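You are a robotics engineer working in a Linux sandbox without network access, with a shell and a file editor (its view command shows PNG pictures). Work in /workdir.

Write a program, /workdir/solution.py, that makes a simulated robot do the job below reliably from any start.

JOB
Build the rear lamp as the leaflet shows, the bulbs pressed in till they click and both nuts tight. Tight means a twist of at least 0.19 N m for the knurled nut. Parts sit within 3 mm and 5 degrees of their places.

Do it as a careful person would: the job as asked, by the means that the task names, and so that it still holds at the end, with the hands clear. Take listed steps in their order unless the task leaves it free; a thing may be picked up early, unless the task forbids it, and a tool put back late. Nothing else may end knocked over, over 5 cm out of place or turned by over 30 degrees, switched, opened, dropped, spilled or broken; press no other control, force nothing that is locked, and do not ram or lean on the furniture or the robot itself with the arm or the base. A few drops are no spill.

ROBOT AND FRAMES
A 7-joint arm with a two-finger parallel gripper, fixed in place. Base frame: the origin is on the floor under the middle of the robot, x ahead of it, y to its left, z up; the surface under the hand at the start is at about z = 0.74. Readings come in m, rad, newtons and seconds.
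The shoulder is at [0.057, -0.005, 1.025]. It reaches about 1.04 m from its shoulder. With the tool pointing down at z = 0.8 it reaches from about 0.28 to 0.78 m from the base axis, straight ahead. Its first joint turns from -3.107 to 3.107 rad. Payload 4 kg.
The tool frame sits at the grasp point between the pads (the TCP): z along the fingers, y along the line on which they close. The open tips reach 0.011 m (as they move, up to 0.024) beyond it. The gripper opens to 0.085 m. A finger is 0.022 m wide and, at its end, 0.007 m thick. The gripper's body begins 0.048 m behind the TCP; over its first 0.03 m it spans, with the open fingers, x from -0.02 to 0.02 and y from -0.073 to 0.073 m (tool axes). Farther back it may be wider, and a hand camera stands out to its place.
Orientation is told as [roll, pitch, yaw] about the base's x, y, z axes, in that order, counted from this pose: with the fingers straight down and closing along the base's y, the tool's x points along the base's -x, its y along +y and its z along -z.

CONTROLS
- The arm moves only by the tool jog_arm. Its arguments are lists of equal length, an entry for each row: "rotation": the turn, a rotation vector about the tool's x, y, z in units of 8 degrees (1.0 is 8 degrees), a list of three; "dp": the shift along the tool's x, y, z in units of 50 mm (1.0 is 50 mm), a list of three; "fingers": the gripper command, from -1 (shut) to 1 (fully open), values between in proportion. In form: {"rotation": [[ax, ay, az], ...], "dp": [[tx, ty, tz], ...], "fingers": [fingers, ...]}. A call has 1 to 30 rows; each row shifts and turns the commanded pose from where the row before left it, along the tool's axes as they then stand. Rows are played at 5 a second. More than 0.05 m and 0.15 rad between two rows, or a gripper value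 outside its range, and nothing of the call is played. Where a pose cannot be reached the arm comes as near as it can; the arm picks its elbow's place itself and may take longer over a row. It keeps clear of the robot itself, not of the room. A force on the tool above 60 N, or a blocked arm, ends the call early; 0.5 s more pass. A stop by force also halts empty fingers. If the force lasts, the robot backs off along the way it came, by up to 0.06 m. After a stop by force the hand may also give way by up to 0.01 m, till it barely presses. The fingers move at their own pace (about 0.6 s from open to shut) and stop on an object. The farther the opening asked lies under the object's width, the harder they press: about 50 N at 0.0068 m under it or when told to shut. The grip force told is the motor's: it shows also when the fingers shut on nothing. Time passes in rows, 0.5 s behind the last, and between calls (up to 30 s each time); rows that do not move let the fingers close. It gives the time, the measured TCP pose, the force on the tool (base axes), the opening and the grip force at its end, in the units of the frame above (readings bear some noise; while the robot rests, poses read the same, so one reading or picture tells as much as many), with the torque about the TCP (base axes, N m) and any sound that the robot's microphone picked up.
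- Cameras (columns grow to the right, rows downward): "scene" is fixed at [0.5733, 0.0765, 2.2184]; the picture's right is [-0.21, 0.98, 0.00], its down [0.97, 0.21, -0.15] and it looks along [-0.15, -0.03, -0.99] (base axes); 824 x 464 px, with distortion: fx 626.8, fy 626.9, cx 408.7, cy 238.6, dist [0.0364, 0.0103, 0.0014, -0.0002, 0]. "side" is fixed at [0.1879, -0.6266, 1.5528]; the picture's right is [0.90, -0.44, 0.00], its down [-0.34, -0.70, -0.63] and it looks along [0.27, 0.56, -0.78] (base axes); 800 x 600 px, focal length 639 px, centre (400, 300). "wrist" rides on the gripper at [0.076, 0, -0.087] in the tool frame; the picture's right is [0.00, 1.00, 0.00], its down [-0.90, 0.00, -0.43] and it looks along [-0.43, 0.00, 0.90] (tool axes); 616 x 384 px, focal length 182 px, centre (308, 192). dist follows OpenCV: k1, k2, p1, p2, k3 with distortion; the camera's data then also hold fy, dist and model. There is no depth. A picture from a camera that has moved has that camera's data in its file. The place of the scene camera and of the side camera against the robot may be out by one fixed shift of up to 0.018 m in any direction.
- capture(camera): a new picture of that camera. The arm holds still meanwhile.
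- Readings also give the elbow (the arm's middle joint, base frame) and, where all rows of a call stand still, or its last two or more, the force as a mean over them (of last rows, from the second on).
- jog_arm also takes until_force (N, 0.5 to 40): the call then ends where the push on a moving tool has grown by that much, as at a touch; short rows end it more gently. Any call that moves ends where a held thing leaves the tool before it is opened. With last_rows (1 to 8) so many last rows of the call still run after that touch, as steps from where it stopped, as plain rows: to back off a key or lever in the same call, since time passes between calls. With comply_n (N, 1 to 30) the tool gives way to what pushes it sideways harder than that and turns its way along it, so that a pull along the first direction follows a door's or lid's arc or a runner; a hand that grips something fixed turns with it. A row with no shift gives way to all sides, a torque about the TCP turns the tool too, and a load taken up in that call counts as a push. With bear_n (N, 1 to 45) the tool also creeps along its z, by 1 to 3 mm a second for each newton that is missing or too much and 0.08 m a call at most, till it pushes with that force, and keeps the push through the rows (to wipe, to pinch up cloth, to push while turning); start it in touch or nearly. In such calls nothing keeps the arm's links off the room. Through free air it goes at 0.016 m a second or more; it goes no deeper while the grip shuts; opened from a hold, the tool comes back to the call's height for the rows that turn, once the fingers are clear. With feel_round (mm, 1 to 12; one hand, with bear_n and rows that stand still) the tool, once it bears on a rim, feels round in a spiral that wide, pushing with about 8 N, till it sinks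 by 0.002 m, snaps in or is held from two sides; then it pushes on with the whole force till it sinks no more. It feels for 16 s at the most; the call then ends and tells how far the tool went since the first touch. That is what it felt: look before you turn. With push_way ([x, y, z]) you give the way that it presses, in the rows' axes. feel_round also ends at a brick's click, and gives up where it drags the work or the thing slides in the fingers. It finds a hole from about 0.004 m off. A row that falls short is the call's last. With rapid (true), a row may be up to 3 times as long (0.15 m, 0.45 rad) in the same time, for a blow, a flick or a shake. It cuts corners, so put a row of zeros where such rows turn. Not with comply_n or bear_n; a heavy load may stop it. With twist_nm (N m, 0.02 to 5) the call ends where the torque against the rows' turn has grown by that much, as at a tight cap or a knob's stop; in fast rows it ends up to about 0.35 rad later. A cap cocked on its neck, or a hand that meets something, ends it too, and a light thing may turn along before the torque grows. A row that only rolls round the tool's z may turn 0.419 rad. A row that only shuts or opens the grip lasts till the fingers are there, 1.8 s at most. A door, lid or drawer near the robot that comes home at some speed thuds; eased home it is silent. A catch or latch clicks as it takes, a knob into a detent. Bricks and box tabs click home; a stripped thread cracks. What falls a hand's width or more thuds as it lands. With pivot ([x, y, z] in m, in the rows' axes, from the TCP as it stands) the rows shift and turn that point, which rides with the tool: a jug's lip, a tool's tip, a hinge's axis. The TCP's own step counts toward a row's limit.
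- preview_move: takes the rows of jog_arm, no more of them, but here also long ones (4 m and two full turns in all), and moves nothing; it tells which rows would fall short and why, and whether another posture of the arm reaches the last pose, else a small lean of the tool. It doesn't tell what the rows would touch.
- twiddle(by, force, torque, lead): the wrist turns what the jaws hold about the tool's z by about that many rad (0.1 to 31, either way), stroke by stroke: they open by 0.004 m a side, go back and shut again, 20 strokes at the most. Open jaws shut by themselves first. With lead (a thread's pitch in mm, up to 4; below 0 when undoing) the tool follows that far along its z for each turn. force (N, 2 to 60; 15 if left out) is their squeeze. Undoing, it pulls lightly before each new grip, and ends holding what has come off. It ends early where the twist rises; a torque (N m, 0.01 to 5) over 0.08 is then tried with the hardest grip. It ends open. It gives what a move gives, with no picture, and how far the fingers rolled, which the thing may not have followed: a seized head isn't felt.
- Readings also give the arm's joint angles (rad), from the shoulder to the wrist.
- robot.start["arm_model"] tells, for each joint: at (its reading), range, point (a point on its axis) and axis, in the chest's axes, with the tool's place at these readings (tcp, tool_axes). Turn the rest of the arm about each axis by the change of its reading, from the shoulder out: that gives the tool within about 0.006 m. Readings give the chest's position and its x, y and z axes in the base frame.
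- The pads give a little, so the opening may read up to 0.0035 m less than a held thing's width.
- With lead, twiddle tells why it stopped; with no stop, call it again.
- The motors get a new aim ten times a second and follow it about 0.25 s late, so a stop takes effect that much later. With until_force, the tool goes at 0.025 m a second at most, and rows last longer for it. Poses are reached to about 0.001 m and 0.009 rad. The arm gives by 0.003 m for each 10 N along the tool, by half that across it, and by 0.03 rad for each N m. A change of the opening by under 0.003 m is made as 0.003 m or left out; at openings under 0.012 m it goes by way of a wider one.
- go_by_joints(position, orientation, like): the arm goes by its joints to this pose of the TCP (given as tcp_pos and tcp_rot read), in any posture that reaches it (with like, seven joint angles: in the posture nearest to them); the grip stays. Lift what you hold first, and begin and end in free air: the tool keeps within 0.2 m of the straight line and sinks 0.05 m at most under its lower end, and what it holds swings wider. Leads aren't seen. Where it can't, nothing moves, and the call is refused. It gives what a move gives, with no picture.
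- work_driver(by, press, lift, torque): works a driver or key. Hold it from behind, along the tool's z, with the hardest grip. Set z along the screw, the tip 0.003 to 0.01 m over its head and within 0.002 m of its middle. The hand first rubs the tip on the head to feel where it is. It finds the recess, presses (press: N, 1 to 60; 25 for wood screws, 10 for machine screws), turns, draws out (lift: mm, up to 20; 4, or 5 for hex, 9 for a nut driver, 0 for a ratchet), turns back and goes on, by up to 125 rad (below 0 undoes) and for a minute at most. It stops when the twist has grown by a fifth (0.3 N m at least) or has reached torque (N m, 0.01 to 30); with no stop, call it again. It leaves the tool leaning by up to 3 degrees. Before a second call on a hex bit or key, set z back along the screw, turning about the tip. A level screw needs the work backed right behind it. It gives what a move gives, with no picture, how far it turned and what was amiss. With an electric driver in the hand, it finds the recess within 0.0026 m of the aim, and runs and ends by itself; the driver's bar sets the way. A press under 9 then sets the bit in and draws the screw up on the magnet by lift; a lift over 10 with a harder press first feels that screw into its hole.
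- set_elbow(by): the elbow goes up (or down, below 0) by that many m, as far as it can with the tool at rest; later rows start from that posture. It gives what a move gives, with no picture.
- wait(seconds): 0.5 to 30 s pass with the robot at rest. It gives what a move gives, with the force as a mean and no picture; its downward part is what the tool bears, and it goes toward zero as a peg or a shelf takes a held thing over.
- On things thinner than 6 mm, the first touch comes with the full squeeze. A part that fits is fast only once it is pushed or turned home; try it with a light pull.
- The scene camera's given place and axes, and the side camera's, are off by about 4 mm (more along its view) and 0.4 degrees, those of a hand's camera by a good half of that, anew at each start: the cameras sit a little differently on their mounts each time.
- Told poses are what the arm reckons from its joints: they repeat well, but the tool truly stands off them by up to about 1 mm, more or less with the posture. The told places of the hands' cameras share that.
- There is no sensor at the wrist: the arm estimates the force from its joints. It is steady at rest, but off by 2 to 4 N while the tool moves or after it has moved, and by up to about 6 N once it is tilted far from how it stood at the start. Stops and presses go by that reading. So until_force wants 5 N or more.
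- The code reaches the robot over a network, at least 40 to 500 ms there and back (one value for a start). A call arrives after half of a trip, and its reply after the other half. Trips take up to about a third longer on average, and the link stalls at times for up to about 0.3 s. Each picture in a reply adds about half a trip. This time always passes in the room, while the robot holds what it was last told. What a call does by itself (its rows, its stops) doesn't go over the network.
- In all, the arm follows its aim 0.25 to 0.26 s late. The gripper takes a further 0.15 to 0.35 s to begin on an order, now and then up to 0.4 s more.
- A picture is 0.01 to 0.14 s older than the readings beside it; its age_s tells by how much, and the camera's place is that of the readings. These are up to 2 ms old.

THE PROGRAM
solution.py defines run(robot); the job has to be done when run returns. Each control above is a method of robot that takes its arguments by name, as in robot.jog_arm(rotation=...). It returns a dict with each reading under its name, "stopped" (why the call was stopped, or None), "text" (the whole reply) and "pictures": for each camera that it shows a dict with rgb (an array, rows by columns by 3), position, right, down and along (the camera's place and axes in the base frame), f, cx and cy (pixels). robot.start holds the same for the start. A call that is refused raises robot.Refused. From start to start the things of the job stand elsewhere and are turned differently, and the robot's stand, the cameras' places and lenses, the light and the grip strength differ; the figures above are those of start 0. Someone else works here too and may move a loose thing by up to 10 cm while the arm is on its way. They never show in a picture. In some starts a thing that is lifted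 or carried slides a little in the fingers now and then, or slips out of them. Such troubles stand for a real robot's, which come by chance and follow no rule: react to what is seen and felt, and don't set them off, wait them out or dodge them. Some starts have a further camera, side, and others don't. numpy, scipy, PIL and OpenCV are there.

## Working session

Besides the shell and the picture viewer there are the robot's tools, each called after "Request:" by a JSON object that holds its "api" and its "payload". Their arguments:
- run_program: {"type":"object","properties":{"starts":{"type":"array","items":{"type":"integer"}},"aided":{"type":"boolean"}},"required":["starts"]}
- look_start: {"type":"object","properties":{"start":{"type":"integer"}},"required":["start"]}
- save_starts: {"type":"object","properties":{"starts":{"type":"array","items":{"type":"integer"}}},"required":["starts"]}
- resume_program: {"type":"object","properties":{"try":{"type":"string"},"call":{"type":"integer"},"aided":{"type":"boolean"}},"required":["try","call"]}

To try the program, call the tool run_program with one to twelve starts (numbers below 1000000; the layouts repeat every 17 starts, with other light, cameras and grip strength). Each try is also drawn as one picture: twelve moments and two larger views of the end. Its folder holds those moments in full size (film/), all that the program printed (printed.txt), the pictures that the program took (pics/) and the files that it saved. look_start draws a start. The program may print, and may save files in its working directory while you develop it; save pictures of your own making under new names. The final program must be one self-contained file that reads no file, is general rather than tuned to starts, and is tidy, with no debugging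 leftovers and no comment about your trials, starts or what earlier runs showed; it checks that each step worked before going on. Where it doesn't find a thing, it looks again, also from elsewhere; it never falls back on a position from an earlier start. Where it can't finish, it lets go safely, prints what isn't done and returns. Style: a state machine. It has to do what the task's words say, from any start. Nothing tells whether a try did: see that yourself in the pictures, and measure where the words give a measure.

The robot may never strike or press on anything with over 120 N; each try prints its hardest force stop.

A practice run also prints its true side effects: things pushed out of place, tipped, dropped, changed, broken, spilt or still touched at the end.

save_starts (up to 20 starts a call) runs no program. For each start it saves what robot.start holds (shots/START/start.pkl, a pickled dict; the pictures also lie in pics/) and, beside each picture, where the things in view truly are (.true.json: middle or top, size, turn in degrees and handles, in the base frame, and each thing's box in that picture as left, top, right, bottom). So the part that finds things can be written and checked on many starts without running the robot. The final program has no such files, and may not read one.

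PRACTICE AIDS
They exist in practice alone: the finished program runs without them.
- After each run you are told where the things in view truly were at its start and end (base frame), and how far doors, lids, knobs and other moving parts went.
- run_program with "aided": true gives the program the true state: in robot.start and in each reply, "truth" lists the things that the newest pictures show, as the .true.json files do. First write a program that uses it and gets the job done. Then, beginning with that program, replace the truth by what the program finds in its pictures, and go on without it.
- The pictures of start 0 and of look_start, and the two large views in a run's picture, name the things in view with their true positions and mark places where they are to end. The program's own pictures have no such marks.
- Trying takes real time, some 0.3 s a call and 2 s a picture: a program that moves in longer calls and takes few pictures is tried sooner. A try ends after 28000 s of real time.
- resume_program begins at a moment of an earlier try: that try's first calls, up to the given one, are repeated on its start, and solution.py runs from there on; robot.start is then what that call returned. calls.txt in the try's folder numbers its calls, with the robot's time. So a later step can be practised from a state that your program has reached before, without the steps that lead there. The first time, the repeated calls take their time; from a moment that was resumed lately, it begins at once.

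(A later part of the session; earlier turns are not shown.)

```bash
cd /workdir && cat src/60_job.py
```

```text
# ---------------------------------------------------------------- the state machine

MOST_TROUBLES, MOST_TAKES = 14, 20
LOOKOUTS = (-0.35, 1.4)
RAILS_BEGIN = 0.22
NUDGES = 0.0008 * vec((0, 0), (-1, 0), (1, 0), (-2, 0), (2, 0), (-0.5, 0.8), (0.5, -0.8), (0.5, 0.8), (-0.5, -0.8), (-3, 0), (3, 0))
THREAD, RUN_DOWN = 0.001, 0.0056
TORQUES, TIGHT = (0.4, 0.3, 0.25), 0.25


class Stuck(Trouble):
    """The job cannot be finished."""


class Job:
    """Each state is a method that does one thing, checks it and returns the next state.

    survey -> calibrate -> for each part: find -> plan -> take -> bring -> insert -> check -> tighten -> withdraw -> report.
    A bulb is pressed and a nut run down after insert; a part that cannot be fitted as it lies is first drawn near or
    laid down elsewhere. After a trouble, recover frees the hand and goes on at the state noted in resume.
    """

    def __init__(self, robot):
        self.hand = Hand(robot)
        self.arm, self.bench, self.kin = self.hand.arm, self.hand.bench, self.hand.arm.kin
        self.resume = self.survey
        self.tight = False
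        self.troubles, self.takes, self.fittings = 0, 0, 0
        self.survey_views, self.hints, self.failed_grasps = [], [], []
        self.pose, self.view, self.choice, self.resting_place, self.nut_height = None, None, None, None, None

    @property
    def part(self):
        return STEPS[len(self.bench.fitted)][0]

    @property
    def x(self):
        return STEPS[len(self.bench.fitted)][1]

    @property
    def finish(self):
        """The state that follows when the part has been let go in its place."""
        return self.press if self.part is BULB else self.gauge if self.part is NUT else self.check

    def run(self, state):
        while state:
            try:
                state = state()
            except (Trouble, ArithmeticError, LookupError, ValueError, cv2.error) as trouble:
                state = self.after(state, trouble)

    def after(self, state, trouble):
        """The state that follows a trouble."""
        print(f"trouble: {trouble}")
        self.troubles += 1
        if state in (self.give_up, self.withdraw):
            return self.withdraw if state == self.give_up else self.report
        if isinstance(trouble, Slip):
            self.hints = [self.arm.pose.p] + [self.arm.pose.p + 0.13 * heading(angle) for angle in FULL_TURN[::2]]
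        return self.give_up if isinstance(trouble, Stuck) or self.troubles > MOST_TROUBLES else self.recover

    def count_try(self):
        self.takes += 1
        if self.takes > MOST_TAKES:
            raise Stuck(f"the {self.part.name} cannot be fitted")

    def begin_step(self):
        self.troubles, self.takes, self.hints, self.failed_grasps = 0, 0, [], []
        self.resume = self.find if len(self.bench.fitted) < len(STEPS) else self.tighten
        return self.resume

    def end_step(self):
        self.bench.fitted.append((self.part, self.x))
        return self.begin_step

    # ------------------------------------------------------------ getting to know the bench

    def survey(self):
        """Finds the housing roughly, from two places of the arm."""
        self.arm.grip(LOOKING)
        self.hand.rise()
        here = self.hand.azimuth(self.arm.pose.p)
        self.survey_views = []
        for azimuth in sorted(LOOKOUTS, key=lambda angle: abs(angle - here)):
            self.hand.repose(azimuth + 0.15 * (self.troubles % 4))
            self.survey_views += [("wrist", self.hand.look()), *self.hand.look_round().items()]
        middle = flat(self.kin.shoulder) + UP * (TABLE + HOUSING_TOP)
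        found = [spot for _, view in self.survey_views for spot in HOUSING_STENCIL.find(view, middle, 0.7)]
        if not found:
            raise Trouble("the housing is not in sight")
        lamp = max(found, key=lambda spot: spot[0])[1]
        amber_left = np.cross(lamp.p - middle, lamp.R[:, 0])[2] > 0
        self.bench.lamp = upright(lamp.p, lamp.yaw + (0 if amber_left else math.pi))
        self.find_leaflet()
        return self.calibrate

    def find_leaflet(self):
        behind = self.bench.lamp.at_height(TABLE) @ upright((0, -0.25, 0), -math.pi / 2)
        yaws = behind.yaw + np.radians(np.arange(-40, 41, 4))
        found = [spot for _, view in self.survey_views for spot in LEAFLET_STENCIL.find(view, behind.p, 0.25, yaws)]
        if not found:
            raise Trouble("the leaflet is not in sight")
        self.bench.leaflet = max(found, key=lambda spot: spot[0])[1]

    def calibrate(self):
        """Measures the housing from close by, and with it how the cameras truly sit."""
        hand, lamp = self.hand, self.bench.lamp
        hand.mount = Mount()
        view = hand.look_at(lamp.p, 0.22)
        spots = view and HOUSING_STENCIL.find(view, lamp.p, 0.06, lamp.yaw + np.radians(np.arange(-10, 11, 2)))
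        if not spots:
            raise Trouble("the housing is not where it seemed to be")
        lamp, views = spots[0][1], []
        for swivel, pitch, slant in ((0.0, 0.3, 0.6), (0.0, 0.0, 0.1), (math.pi / 2, 0.0, 0.1)):
            hand.go(hand.viewpoint(lamp.p, 0.17, lamp.yaw + math.pi / 2 + swivel, pitch, slant))
            views.append(hand.look())
        hand.mount.true, lamp, fit = calibrate(views, hand.mount, lamp)
        if fit.share < 0.6:
            raise Trouble("the housing could not be measured")
        self.bench.lamp = lamp
        for name in hand.fixed:
            views = [view for camera, view in self.survey_views if camera == name]
            spots = [spot for view in views for spot in HOUSING_STENCIL.find(view, lamp.p, 0.04)]
            if spots:
                hand.fixed[name] += flat(lamp.p - max(spots, key=lambda spot: spot[0])[1].p)
            for view in views:
                view.camera = view.told.shifted(hand.fixed[name])
        self.find_leaflet()
        self.survey_views = []
        return self.begin_step

    # ------------------------------------------------------------ finding a part

    def spots(self, views, leniency):
        middle = self.bench.lamp.at_height(TABLE + self.part.plan_height).p
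        found = [spot for view in views
                 for spot in self.part.stencil.find(view.masked(self.bench.hulls()), middle, 0.7, leniency=leniency)]
        return [spot.p for _, spot in sorted(found, key=lambda spot: -spot[0]) if norm(flat(spot.p - self.kin.shoulder)) < 1.05]

    def leads(self):
        """Places where the part may be, likeliest first; each source is asked only when those before are used up."""
        hand, lamp = self.hand, self.bench.lamp
        yield from self.hints
        yield from self.spots(hand.look_round().values(), 1.5)[:2]
        for swivel in (1.0, -1.0):
            hand.go(hand.lookout(hand.azimuth(lamp.p) + swivel))
            yield from self.spots([hand.look(), *hand.look_round().values()], 1.0)[:3]
        for y, along in ((0.13, np.arange(0.4, -0.7, -0.2)), (-0.12, np.arange(-0.6, 0.5, 0.2)), (0.0, np.arange(0.5, -0.6, -0.2))):
            yield from (lamp((x, y, 0)) for x in along)

    def sight(self, lead):
        """The part's pose from two close looks near a lead; it may lie anyhow, also on other things."""
        self.view = self.hand.look_at(flat(lead) + UP * (TABLE + 0.01))
        pose = self.view and locate(self.view.masked(self.bench.hulls()), self.part, lead)
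        second = self.view and self.hand.look_from_beside()
        if not second:
            return pose
        again = pose and seen_again(second, self.part, pose, 0.5)
        if again and norm(again.p - pose.p) < 0.0025 and self.part.credit([self.view, second], pose) == 1:
            return pose
        return self.bench.locate_fallen([self.view, second], self.part, lead) or (None if self.troubles % 3 else pose)

    def find(self):
        """Goes from lead to lead till the hand camera shows the part."""
        self.resume = self.find
        self.arm.grip(LOOKING)
        visited = []
        for lead in self.leads():
            while all(norm(flat(lead - place)) > 0.03 for place in visited):
                visited.append(lead)
                self.pose = self.sight(lead)
                if self.pose and norm(flat(self.pose.p - lead)) < 0.05:
                    self.hints = [self.pose.p]
                    if not self.in_place(self.bench.lamp):
                        return self.plan
                    return self.finish if self.part in (BULB, NUT) else self.end_step
                lead = self.pose.p if self.pose else lead
        raise (Stuck if self.troubles > 3 else Trouble)(f"the {self.part.name} is not in sight")

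    # ------------------------------------------------------------ taking a part

    def fittings_for(self, held):
        """The ways to set the part on the lamp from this hold, as (ease, turn), best first."""
        found = []
        for yaw in self.part.seat_yaws(held):
            tool = self.bench.lamp @ upright((self.x, 0, self.part.entry), yaw) @ held.inv()
            if self.bench.headroom(tool(hand_points(0.04)), TABLE + CLUTTER, -0.01) > 0:
                found.append((self.kin.ease(tool) + 0.02 * self.kin.margin(self.kin.posture(tool)), yaw))
        return sorted((entry for entry in found if entry[0] > 0.1), reverse=True)

    def rated_grasps(self):
        """The grasps that the arm can make on the part as it lies, as (cost, number, direct), cheapest first."""
        rated = []
        for number, grasp in enumerate(self.part.grasps(self.pose)):
            cost = grasp.cost + self.bench.risk(grasp.tool, grasp.opening, grasp.width, [self.view])
            cost += 2 * sum(norm(tool.p - grasp.tool.p) + 0.05 * norm(tool.R - grasp.tool.R) < 0.015 for tool in self.failed_grasps)
            ease = min(self.kin.ease(grasp.tool.raised(by)) for by in (0.0, 0.06)) if cost < math.inf else -1
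            if ease > 0:
                direct = grasp.direct and bool(self.fittings_for(grasp.tool.inv() @ self.pose))
                rated.append((cost + 1 - ease + (0 if direct else 3), number, direct))
        return sorted(rated)

    def handy(self, pose, views=()):
        """Whether a part that lay like this could be taken with ease, and fitted or stood up from that hold."""
        return any(self.bench.risk(grasp.tool, grasp.opening, grasp.width, views) + grasp.cost * grasp.direct < 0.7
                   and self.kin.ease(grasp.tool) > 0.5 and (grasp.rights or self.fittings_for(grasp.tool.inv() @ pose))
                   for grasp in self.part.grasps(pose) if grasp.rights or grasp.direct and grasp.cost < 0.5)

    def place_on_rails(self):
        """Where a plate that lies too far out on the rails could be drawn to; None if it is not on them."""
        lamp, pose = self.bench.lamp, self.pose
        along = lamp.inv()(pose.p)[0]
        level = upright(pose.p, pose.yaw).at_height(TABLE + RAIL_TOP)
        places = [level.shifted(-distance * lamp.R[:, 0]) for distance in np.arange(0.06, along - RAILS_BEGIN, 0.02)]
        if not places or not TABLE + 0.003 < pose.p[2] < TABLE + RAIL_TOP + 0.003:
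            return None
        return next(filter(self.handy, places), places[-1])

    def bare_places(self, R, views):
        """Poses in which the part, turned like R and then about the vertical, lies on bare bench; nearest first."""
        middle = self.part.body.mean(0)
        shape = (self.part.body - middle) @ R.T
        around = np.vstack([(shape * (1, 1, 0) + 0.035 * heading(angle)) * scale for angle in FULL_TURN for scale in (0.5, 1.0)])
        spots = self.bench.lamp.at_height(TABLE)(box_corners(np.arange(-0.66, 0.5, 0.03), np.arange(-0.24, 0.125, 0.03), (0,)))
        spots = [spot for spot in spots if 0.3 < norm(flat(spot - self.kin.shoulder)) < 0.75]
        offered = []
        for spot in sorted(spots, key=lambda spot: norm(spot - self.pose.p)):
            if all(norm(spot - other) > 0.05 for other in offered):
                for yaw in sorted(wrap(FULL_TURN), key=abs):
                    if np.max([view.tint_at("bench", upright(spot, yaw)(around)) for view in views], axis=0).min() > 0.5:
                        offered.append(spot)
                        yield upright(spot - UP * shape[:, 2].min(), yaw) @ Pose(-R @ middle, R)

    def place_on_bench(self, grasp, laying, views):
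        """Where the part could be laid down from this grasp, to be taken better; None if nowhere."""
        R = laying(grasp.tool.R[:, 1]) @ self.pose.R
        hold = self.pose.inv() @ grasp.tool
        lowest_of_hand = (hold(hand_points(grasp.opening)) @ R[2]).min() - (self.part.body @ R[2]).min()
        second_best = None
        for place in self.bare_places(R, views) if lowest_of_hand > 0.008 else ():
            tool = place @ hold
            if self.kin.ease(tool) > 0.3 and self.bench.risk(tool, grasp.opening, grasp.width, views) < 1.0:
                if self.handy(self.part.lying(place), views):
                    return place
                second_best = second_best or place
        return second_best if R[2, 2] > self.pose.R[2, 2] + 0.5 else None

    def plan(self):
        """Chooses the grasp; where none leads to the lamp, also a place to bring the part to for a better one."""
        self.count_try()
        others = [plate for plate in PLATES if self.part in PLATES and PLATES.index(plate) > PLATES.index(self.part)]
        self.bench.plates = list(filter(None, (locate(self.view, plate, self.pose.p, 0.16) for plate in others)))
        views, grasps = None, self.part.grasps(self.pose)
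        for laying, (_, self.choice, direct) in itertools.product(self.part.layings(self.pose), self.rated_grasps()[:40]):
            grasp = grasps[self.choice]
            if direct:
                self.resting_place = None
                return self.take
            if grasp.width:
                views = views or [view.masked(self.bench.hulls()) for view in (self.view, *self.hand.look_round().values())]
            self.resting_place = self.place_on_bench(grasp, laying, views) if grasp.width else self.place_on_rails()
            if self.resting_place:
                return self.take if grasp.width else self.draw_near
        raise Trouble(f"no way to take the {self.part.name}")

    def confirm(self):
        """Checks that the part is still where it was seen; returns the chosen grasp for its refined pose."""
        pose = seen_again(self.hand.look(), self.part, self.pose)
        if pose is None:
            raise Trouble(f"the {self.part.name} is no longer where it was")
        self.pose = pose
        return self.part.grasps(pose)[self.choice]

    def reach_for(self, short):
        """Lowers the fingers to the chosen grasp, or to within short of it."""
        hand, arm = self.hand, self.arm
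        grasp = self.part.grasps(self.pose)[self.choice]
        top = max(TABLE + CLUTTER, self.pose(self.part.body)[:, 2].max())
        above = grasp.tool.raised(top + 0.012 - grasp.tool(finger_points(grasp.opening, grasp.opening))[:, 2].min())
        arm.opening = grasp.opening
        self.failed_grasps.append(grasp.tool)
        hand.go(above)
        grasp = self.confirm()
        arm.move(grasp.tool.at_height(above.p[2]))
        arm.feel(grasp.tool.p[2], 0.005, 7.0)
        for _ in range(2):
            if self.part in PLATES and grasp.width and short < arm.pose.p[2] - grasp.tool.p[2] < 0.016:
                hand.make_room()
                arm.move(grasp.tool.at_height(arm.aim.p[2]))
                arm.feel(grasp.tool.p[2], 0.005, 7.0)
        if arm.pose.p[2] > grasp.tool.p[2] + short:
            raise Trouble(f"something is in the way at the {self.part.name}")

    def take(self):
        """Lowers the open fingers round the part, closes them and lifts it."""
        hand, arm = self.hand, self.arm
        self.reach_for(0.002)
        grasp = self.confirm()
        arm.settle(grasp.tool)
        hand.close(self.part, self.pose, grasp)
        if not arm.move(arm.aim.raised(0.03), 0.005, until_force=15.0):
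            hand.set_down()
            raise Trouble(f"the {self.part.name} does not come free")
        self.failed_grasps.pop()
        self.fittings = 0
        return self.lay_down if self.resting_place else self.bring

    def draw_near(self):
        """Hooks the closed fingers into the plate's middle window and draws it along the rails."""
        arm = self.arm
        self.reach_for(0.007)
        way = flat(self.resting_place.p - self.pose.p)
        arm.move(arm.aim.shifted(way + 0.012 * unit(way) + 0.001 * UP), 0.005, until_force=20.0)
        arm.move(arm.aim.shifted(-0.008 * unit(way)), 0.004)
        arm.move(arm.aim.raised(0.06), 0.01)
        self.hints = [self.resting_place.p]
        return self.find

    def lay_down(self):
        """Sets the carried part on its resting place."""
        self.hand.go((self.resting_place @ self.hand.held.inv()).raised(0.03))
        self.hand.set_down()
        self.hints = [self.resting_place.p]
        return self.find

    # ------------------------------------------------------------ fitting a part

    def bring(self):
        """Carries the part to the lamp and lines it up just above its place; each new go aims a little beside the last."""
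        hand, arm, part = self.hand, self.arm, self.part
        ways = self.fittings_for(hand.held)
        if not ways or self.fittings >= len(NUDGES):
            raise Trouble(f"the {part.name} does not go on from this hold")
        place = upright((self.x, 0, 0), ways[0][1])
        hover = place.raised(LAMP_TOP + 0.014)
        hand.go(self.bench.lamp @ hover.shifted(vec(0, part.aside, 0)) @ hand.held.inv())
        lamp = self.bench.lamp_in(hand.look_at_load())
        arm.move(lamp @ hover @ hand.held.inv())
        self.resume, self.hints = self.finish, [lamp(place.p)]
        nudge = turn(UP * arm.aim.yaw) @ vec(*NUDGES[self.fittings], 0)
        entry = (lamp @ place.raised(part.entry)).shifted(nudge)
        arm.move(entry @ hand.held.inv(), 0.005, until_force=7.0)
        if not isinstance(part, Turned):
            hand.look_at_load()
        arm.settle(entry @ hand.held.inv(), part.lever)
        self.fittings += 1
        return self.insert

    def height(self):
        """How far the carried part's underside is above the housing's top, where it is highest."""
        return (self.bench.lamp.inv() @ self.arm.pose @ self.hand.held)(self.part.foot)[:, 2].max()

    def insert(self):
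        """Lowers the part by feel; if it does not go deep enough, draws it out for another go."""
        hand, arm, part = self.hand, self.arm, self.part
        start = arm.aim
        offset = start.p[2] - self.height()
        if arm.feel(offset + max(part.aim, part.entry - 0.01), 0.001) and part.aim < part.entry - 0.01:
            arm.feel(offset + part.aim, 0.003 if part.entry - part.aim > 0.02 else 0.001)
        if part is BULB and part.enough < self.height() < SOCKET_TOP - 0.002:
            arm.feel(offset + part.aim, 0.001)
        if part in PLATES:
            hand.look_at_load()
        if self.height() > part.enough:
            arm.move(start, 0.005)
            return self.bring
        hand.let_go()
        return self.finish

    def touch(self, top):
        """Lowers the closed finger tips on the part in its place; returns how much higher than top they met it."""
        hand, arm = self.hand, self.arm
        self.resume = self.finish
        home = self.bench.lamp((self.x, 0, top + tip_reach(0.0)))
        arm.opening = 0.0
        hand.go(hand.straight_down(home + UP * 0.022))
        arm.feel(home[2] - 0.005, 0.002)
        return arm.pose.p[2] - home[2]

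    def press(self):
        """Pushes the bulb home with the closed finger tips, till it clicks."""
        arm = self.arm
        arm.heard = ""
        height = self.touch(BULB_TOP)
        if not arm.stopped or height > (0.008 if self.troubles else 0.005):
            self.resume = self.find
            raise Trouble("the bulb does not stand in its socket")
        arm.press(52.0)
        clicked = bool(arm.heard)
        arm.move(arm.aim.raised(0.04), 0.02)
        if not clicked and not (height < 0 and self.troubles):
            raise Trouble("the bulb did not click")
        return self.end_step

    def gauge(self):
        """Feels how high the nut stands on its stud."""
        self.nut_height = self.touch(NUT.seat + NUT_TOP)
        self.arm.move(self.arm.aim.raised(0.03), 0.02)
        if not -0.0022 < self.nut_height < 0.009:
            self.resume = self.find
            raise Trouble("the nut does not sit on its stud")
        return self.end_step if self.nut_height < 0.0022 else self.run_down

    def straddle(self, x, height):
        """Sets the open fingers round the nut on a stud, which stands that far above its seat."""
        hand, arm = self.hand, self.arm
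        tool = hand.straight_down(self.bench.lamp((x, 0, NUT.seat + height + 0.006 + tip_reach(2 * NUT_R))))
        arm.opening = 2 * (NUT_R + NUT.gap)
        hand.go(tool.raised(0.035))
        arm.feel(tool.p[2], 0.005, 7.0)
        if arm.pose.p[2] > tool.p[2] + 0.003:
            raise Trouble("something is in the way at a nut")
        arm.settle(tool)

    def screw(self, angle, torque):
        """Turns the nut between the fingers by up to that angle; returns the twist at which it stopped, else 0."""
        arm = self.arm
        while angle > 0.5:
            arm.call("twiddle", by=min(angle, 31.0), force=15, torque=torque, lead=1000 * THREAD)
            arm.opening = arm.width
            if arm.stopped:
                told = re.search(r"(\d+\.\d+) N m", arm.stopped)
                return float(told[1]) if told else torque if "rose to the torque" in arm.stopped else 0.0
            angle -= max(arm.reply["fingers rolled"], 1.0)
        return 0.0

    def run_down(self):
        """Runs the nut down to just above the bezel; drawn up alone, it would tip the bezel."""
        self.count_try()
        self.straddle(self.x, self.nut_height)
        self.screw(2 * math.pi * min(self.nut_height - 0.0007, RUN_DOWN) / THREAD, TIGHT)
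        self.hand.let_go(0.004)
        return self.gauge

    def in_place(self, lamp):
        """Whether the part, as it was last seen, is in its place, or only needs pressing or screwing home."""
        off = (lamp @ Pose((self.x, 0, self.part.seat))).inv() @ self.pose
        highest = 0.008 if self.part in (BULB, NUT) else 0.004
        return norm(flat(off.p)) < 0.003 and off.R[2, 2] > math.cos(0.06) and -0.004 < off.p[2] < highest

    def check(self):
        """Looks whether the part sits in its place, from up to three sides."""
        hand, part = self.hand, self.part
        for look in (hand.look, lambda: hand.look_at(self.bench.lamp((self.x, 0, part.seat)), 0.18), hand.look_from_beside):
            view = look()
            lamp = view and self.bench.lamp_in(view.masked([self.bench.lamp(part.body + (self.x, 0, part.seat))]))
            self.pose = view and seen_in_place(view, part, lamp @ Pose((self.x, 0, part.seat)))
            if self.pose and self.in_place(lamp):
                return self.end_step
            self.arm.grip(LOOKING)
        self.resume = self.find
        raise Trouble(f"the {part.name} is not in its place")

    def draw_up(self, x):
        """Turns a nut till the twist says that it is tight; returns how far the fingers rolled at the last."""
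        self.straddle(x, 0.0)
        if not any(self.screw(14.0, torque) >= TIGHT for torque in TORQUES):
            raise Trouble("a nut does not get tight")
        rolled = self.arm.reply["fingers rolled"]
        self.hand.let_go(0.004)
        return rolled

    def tighten(self):
        """Draws the nuts up in turn, then again, since each may ease the other."""
        for repeat in range(3):
            if max([self.draw_up(x) for x in STUDS[::-1]]) < 1.0 and repeat:
                break
        self.tight = True
        return self.withdraw

    # ------------------------------------------------------------ troubles and the end

    def free_hand(self):
        """Puts back what the hand carries, and lifts the fingers clear."""
        hand, arm = self.hand, self.arm
        if hand.carries:
            self.resume, self.resting_place = self.find, self.pose
            self.lay_down()
        elif arm.width > 0.002 and arm.reply["gripper_force"] > 4:
            hand.set_down()
        else:
            arm.move(arm.aim.raised(0.05), 0.02)

    def recover(self):
        self.free_hand()
        return self.resume

    def give_up(self):
        self.free_hand()
        return self.withdraw

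    def withdraw(self):
        if self.hand.carries:
            self.hand.set_down()
        self.hand.rise()
        return self.report

    def report(self):
        left = [f"fit the {part.name}" for part, _ in STEPS[len(self.bench.fitted):]] + ([] if self.tight else ["tighten the nuts"])
        print("not done: " + ", ".join(left) if left else "the lamp is built")


def run(robot):
    job = Job(robot)
    job.run(job.survey)
```

```bash
cd /workdir && cat src/30_view.py src/35_stencil.py
```

```text
# ---------------------------------------------------------------- pictures and edge fitting

CAMERA_AT = vec(0.0757, 0.0, -0.0856)


def hand_hulls(width):
    """Convex pieces of the gripper in the tool frame, as the hand camera sees them."""
    tip, y = tip_reach(width), width / 2
    pad = box_corners((-0.011, 0.011), (y, y + 0.0075), (tip, tip - 0.038))
    back = np.vstack([box_corners((-0.008, 0.008), (y + 0.004, y + 0.011), (tip - 0.01,)),
                      box_corners((-0.0135, 0.0135), (y + 0.001, y + 0.021), (tip - 0.036, tip - 0.052))])
    links = np.vstack([box_corners((-0.0195, 0.0195), (y + 0.001, y + 0.016), (tip - 0.04,)),
                       box_corners((-0.0195, 0.0195), (y + 0.016, y + 0.033), (tip - 0.047,)),
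                       box_corners((-0.0195, 0.0195), (0.004, 0.075), (-0.085,))])
    body = box_corners((-0.03, 0.03), (-0.03, 0.03), (-0.05, -0.085))
    return [body] + [piece * (1, side, 1) for piece in (pad, back, links) for side in (1, -1)]


class View:
    """A picture with its camera; for the hand camera also the tool's pose and what the gripper hides."""

    def __init__(self, picture, width=None, mount=None):
        self.rgb = np.asarray(picture["rgb"], np.float32)
        self.size = vec(self.rgb.shape[1], self.rgb.shape[0])
        self.focal = vec(picture["f"], picture.get("fy", picture["f"]))
        self.centre = vec(picture["cx"], picture["cy"]) - 0.5
        self.distortion = picture.get("dist")
        axes = np.array([picture["right"], picture["down"], picture["along"]]).T
        self.told = Pose(picture["position"], Rotation.from_matrix(axes).as_matrix())
        self.camera = self.told
        self.width = width
        self.open = np.ones(self.rgb.shape[:2], np.uint8)
        if mount is not None:
            self.tool = self.told @ mount.told.inv()
            self.camera = self.tool @ mount.true
            for hull in hand_hulls(width):
                self.hide(self.tool(hull))

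    def soft(self):
        """The picture, smoothed and with its colour cast taken out."""
        return cv2.GaussianBlur(self.rgb, (0, 0), 0.6) * self.gains

    def vivid(self):
        """The picture with a further channel that sets warm colours off against all others, lit or not."""
        r, _, b = cv2.split(self.rgb * self.gains)
        return np.dstack([0.5 * self.rgb, 110 * np.tanh((r - b - 15) / 35)])

    def gains(self):
        return (BENCH_RGB / bench_colour(self)).astype(np.float32)

    def project(self, points, camera=None):
        camera = camera or self.camera
        local = (np.asarray(points, float) - camera.p) @ camera.R
        xy = local[..., :2] / np.maximum(local[..., 2:], 1e-3)
        if self.distortion is not None:
            k1, k2, p1, p2, k3 = self.distortion
            x, y = xy[..., 0], xy[..., 1]
            r2 = np.minimum(x * x + y * y, 4.0)
            gain = 1 + r2 * (k1 + r2 * (k2 + r2 * k3))
            xy = np.stack([x * gain + 2 * p1 * x * y + p2 * (r2 + 2 * x * x),
                           y * gain + p1 * (r2 + 2 * y * y) + 2 * p2 * x * y], -1)
        return xy * self.focal + self.centre

    def hide(self, points, grow=2):
        """Leaves the outline of a convex body out of all later measurements."""
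        hull = cv2.convexHull(np.clip(self.project(points), -4000, 4000).round().astype(np.int32))
        cv2.fillConvexPoly(self.open, hull, 0)
        cv2.polylines(self.open, [hull], True, 0, 2 * grow - 1)

    def masked(self, hulls, afresh=False):
        """A twin of this view with further bodies left out."""
        twin = copy.copy(self)
        twin.open = np.ones_like(self.open) if afresh else self.open.copy()
        for hull in hulls:
            twin.hide(hull)
        return twin

    def sample(self, image, pixels, how=cv2.INTER_LINEAR):
        pixels = np.clip(pixels, -100, 10000).astype(np.float32)
        grid = pixels.reshape(len(pixels), -1, 2)
        values = cv2.remap(image, grid[..., 0], grid[..., 1], how, borderMode=cv2.BORDER_CONSTANT)
        return values.reshape(pixels.shape[:-1] + image.shape[2:])

    def sees(self, points):
        return self.sample(self.open, self.project(points), cv2.INTER_NEAREST) > 0

    def tint_at(self, name, points):
        """How much the picture looks like that kind of surface at each point; 0 where it is hidden."""
        return tint_of(name, self.sample(self.soft, self.project(points))) * self.sees(points)

    def find_edges(self, points, tangents, reach, vivid):
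        """Looks across each model edge for a change of colour: its pixel, its normal and its strength."""
        at = self.project(points)
        along = self.project(points + 1e-4 * tangents) - at
        along /= np.maximum(np.linalg.norm(along, axis=1, keepdims=True), 1e-9)
        normal = np.stack([-along[:, 1], along[:, 0]], 1)
        offsets = np.arange(-reach - 1, reach + 1.01, 0.25)
        across = at[:, None] + offsets[None, :, None] * normal[:, None]
        image = self.vivid if vivid else self.rgb
        profile = sum(self.sample(image, across + side * along[:, None], cv2.INTER_CUBIC) for side in (-0.7, 0, 0.7))
        slope = np.linalg.norm(profile[:, 4:] - profile[:, :-4], axis=2) / 3
        offsets = offsets[2:-2]
        peak = (slope[:, 1:-1] >= slope[:, :-2]) & (slope[:, 1:-1] >= slope[:, 2:])
        merit = np.sqrt(slope[:, 1:-1]) * np.exp(-0.5 * (offsets[1:-1] / (0.9 * reach)) ** 2) * peak
        best, rows = merit.argmax(1) + 1, np.arange(len(at))
        left, top, right = (slope[rows, best + k] for k in (-1, 0, 1))
        offset = offsets[best] + 0.125 * (left - right) / np.minimum(left - 2 * top + right, -1e-6)
        seen = self.sample(self.open, across[:, ::4], cv2.INTER_NEAREST).min(1) > 0
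        return at + np.clip(offset, -reach, reach)[:, None] * normal, normal, top * (merit.max(1) > 0), seen


class Mount:
    """The hand camera in the tool frame: as the robot tells it, and as it truly sits."""

    def __init__(self):
        lean = math.asin(0.4305)
        along = vec(-math.sin(lean), 0, math.cos(lean))
        self.told = Pose(CAMERA_AT, np.array([[0, 1, 0], np.cross(along, [0, 1, 0]), along]).T)
        self.true = self.told


class Edges:
    """Points on a model's edges, in its own frame, with their tangents."""

    def __init__(self, *pieces, vivid=False):
        self.vivid = vivid
        self.points = np.vstack([piece[0] for piece in pieces])
        self.tangents = np.vstack([piece[1] for piece in pieces])


def ring(centre, radius, count):
    """A level circle: points, tangents and outward normals."""
    angles = (np.arange(count) + 0.5) * 2 * math.pi / count
    out = np.stack([np.cos(angles), np.sin(angles), np.zeros(count)], 1)
    return np.array(centre) + radius * out, np.cross(UP, out), out


def only(piece, keep):
    return tuple(part[keep] for part in piece)


def facing(piece, eye):
    """Which points of a rim have their wall turned towards the eye."""
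    return np.einsum("ij,ij->i", eye - piece[0], piece[2]) > 0


def flanks(centre, radius, low, high, eye, count):
    """The two outlines of an upright cylinder."""
    towards = flat(eye - np.array(centre))
    angle = math.acos(min(1.0, radius / max(norm(towards), 1e-6)))
    points = [flat(centre) + radius * heading(bearing(towards) + side * angle) + UP * z
              for side in (1, -1) for z in np.linspace(low, high, count)]
    return np.array(points), np.repeat([UP, -UP], count, axis=0)


class Fit:
    """The result of matching a model to pictures."""

    def __init__(self, x, count, seen):
        self.x, self.count, self.share, self.merit = x, count, count / max(seen, 1), 2 * count - seen


def fit_edges(items, sigma, reaches=(6, 3, 1.5, 1.5), least=10.0):
    """Finds the parameters x, with the prior spreads sigma, that lay model edges on picture edges.

    Each item is (view, model, place): model(eye) gives the edges seen from a point, and place(x) gives
    the model's pose and the camera's (None for the view's own).
    """
    sigma = np.array(sigma, float)
    x = np.zeros(len(sigma))
    for reach in reaches:
        matches, seen_count = [], 0
        for view, model, place in items:
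            pose, camera = place(x)
            back = view.camera @ (camera or view.camera).inv() @ pose
            edges = model(back.inv()(view.camera.p))
            pixels, normals, strength, seen = view.find_edges(back(edges.points), edges.tangents @ back.R.T, reach, edges.vivid)
            good = seen & (strength > least)
            seen_count += int(seen.sum())
            matches.append((view, place, edges.points[good], pixels[good], normals[good]))

        def misses(u):
            parts = []
            for view, place, points, pixels, normals in matches:
                pose, camera = place(u * sigma)
                parts.append(np.einsum("ij,ij->i", view.project(pose(points), camera) - pixels, normals))
            return np.concatenate(parts)

        u, scale = x / sigma, max(0.35, reach / 4)
        for _ in range(4):
            miss = misses(u)
            slopes = np.stack([(misses(u + 1e-3 * e) - miss) * 1e3 for e in np.eye(len(u))], 1)
            for _ in range(3):
                weight = 1 / (1 + (miss / scale) ** 2) / (3 * scale) ** 2
                information = slopes.T @ (slopes * weight[:, None]) + np.eye(len(u))
                step = -np.linalg.solve(information, slopes.T @ (weight * miss) + u)
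                u, miss = u + step, miss + slopes @ step
        x = u * sigma
    return Fit(x, int((np.abs(misses(u)) < 0.7).sum()), seen_count)


# ---------------------------------------------------------------- finding things by colour and shape

TABLE = 0.74
BENCH_RGB = vec(110, 140, 156)


def ramp(x, start, end):
    return np.clip((x - start) / (end - start), 0, 1)


def bench_colour(view):
    """The colour of the bench top in this picture: the bluest of the common ones."""
    spots = np.array([heading(a) * r + UP * TABLE for a in np.arange(-1.2, 1.7, 0.02) for r in np.arange(0.25, 0.95, 0.01)])
    colours = view.sample(view.rgb, view.project(spots[view.sees(spots)]))
    colours = colours[colours.sum(1) > 150]
    if len(colours) < 50:
        return BENCH_RGB
    blue = (colours[:, 2] - colours[:, 0]) / (colours.sum(1) + 30)
    middle = np.sort(blue)[int(0.88 * len(blue))]
    for _ in range(4):
        middle = blue[abs(blue - middle) < 0.025].mean()
    return np.median(colours[abs(blue - middle) < 0.025], 0)


def tint_of(name, colours):
    """How much each colour looks like that kind of surface, from 0 to 1."""
    if name.startswith("no "):
        return 1 - tint_of(name[3:], colours)
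    r, g, b = np.moveaxis(colours, -1, 0)
    total = r + g + b + 30
    warm, leafy, light = (r - b) / total, (2 * g - r - b) / total, (r + g + b) / float(BENCH_RGB.sum())
    plain = [(abs(leafy - 0.02), 0.13, 0.07)]
    grey = plain + [(warm, -0.08, -0.045), (warm, 0.13, 0.07)]
    ramps = {"bench": plain + [(warm, -0.045, -0.075)],
             "grey": grey,
             "dark": grey + [(light, 1.15, 0.75)],
             "pale": grey + [(light, 0.75, 1.15)],
             "white": grey + [(light, 1.0, 1.4)],
             "green": [(leafy, 0.1, 0.17), (warm, 0.06, 0.0)],
             "amber": [(warm, 0.24, 0.34), (leafy, -0.3, -0.15), (light, 0.45, 0.7)],
             "red": [(leafy, -0.15, -0.3)],
             "wood": [(warm, 0.04, 0.12), (leafy, -0.25, -0.12)],
             "brass": [(warm, 0.0, 0.14), (leafy, 0.02, 0.08)]}
    return math.prod(ramp(*limits) for limits in ramps[name])


class Stencil:
    """How a thing looks from above. Each layer is (tint, region(x, y), weight); the score is their product."""

    def __init__(self, half, cell, yaws, least, *layers):
        self.half, self.cell, self.yaws, self.least, self.layers = half, cell, yaws, least, layers

    def grid(self, radius):
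        ticks = np.arange(-math.ceil(radius / self.cell), math.ceil(radius / self.cell) + 1) * self.cell
        return np.meshgrid(ticks, ticks, indexing="ij")

    def find(self, view, centre, radius, yaws=None, leniency=1.0):
        """The best places within radius of centre and at its height, as (score, pose), best first."""
        x, y = self.grid(radius + self.half)
        pixels = view.project(np.stack([x, y, 0 * x], -1) + centre)
        seen = view.sample(view.open, pixels, cv2.INTER_NEAREST).astype(np.float32)
        plans = [view.sample(tint_of(tint, view.soft), pixels) * seen for tint, _, _ in self.layers]
        u, v = self.grid(self.half)
        best, best_yaw = np.zeros_like(seen), np.zeros_like(seen)
        for yaw in self.yaws if yaws is None else yaws:
            score = (np.hypot(x, y) < radius).astype(np.float32)
            along, across = u * math.cos(yaw) + v * math.sin(yaw), v * math.cos(yaw) - u * math.sin(yaw)
            for plan, (_, region, weight) in zip(plans, self.layers):
                mask = region(along, across).astype(np.float32)
                tint, share = (cv2.filter2D(image, -1, mask / mask.sum()) for image in (plan, seen))
                score *= np.clip(tint / np.maximum(0.7 * share + 0.3, 0.6), 0, 1) ** weight
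            best_yaw[score > best] = yaw
            best = np.maximum(best, score)
        found = []
        while len(found) < 4 and best.max() > leniency * self.least:
            at = np.unravel_index(best.argmax(), best.shape)
            found.append((float(best[at]), upright(centre + vec(x[at], y[at], 0), best_yaw[at])))
            best[np.hypot(x - x[at], y - y[at]) < min(self.half, 0.05)] = 0
        return found


def disc(inner, outer, places=(0.0,)):
    return lambda x, y: sum((inner <= np.hypot(x - at, y)) & (np.hypot(x - at, y) < outer) for at in places) > 0


def strip(half_x, y_from, y_to):
    return lambda x, y: (abs(x) < half_x) & (y_from <= abs(y)) & (abs(y) < y_to)


def without(region, gap):
    return lambda x, y: region(x, y) & ~gap(x, y)


HALF_TURN, FULL_TURN = np.radians(np.arange(0, 180, 5)), np.radians(np.arange(0, 360, 30))
```

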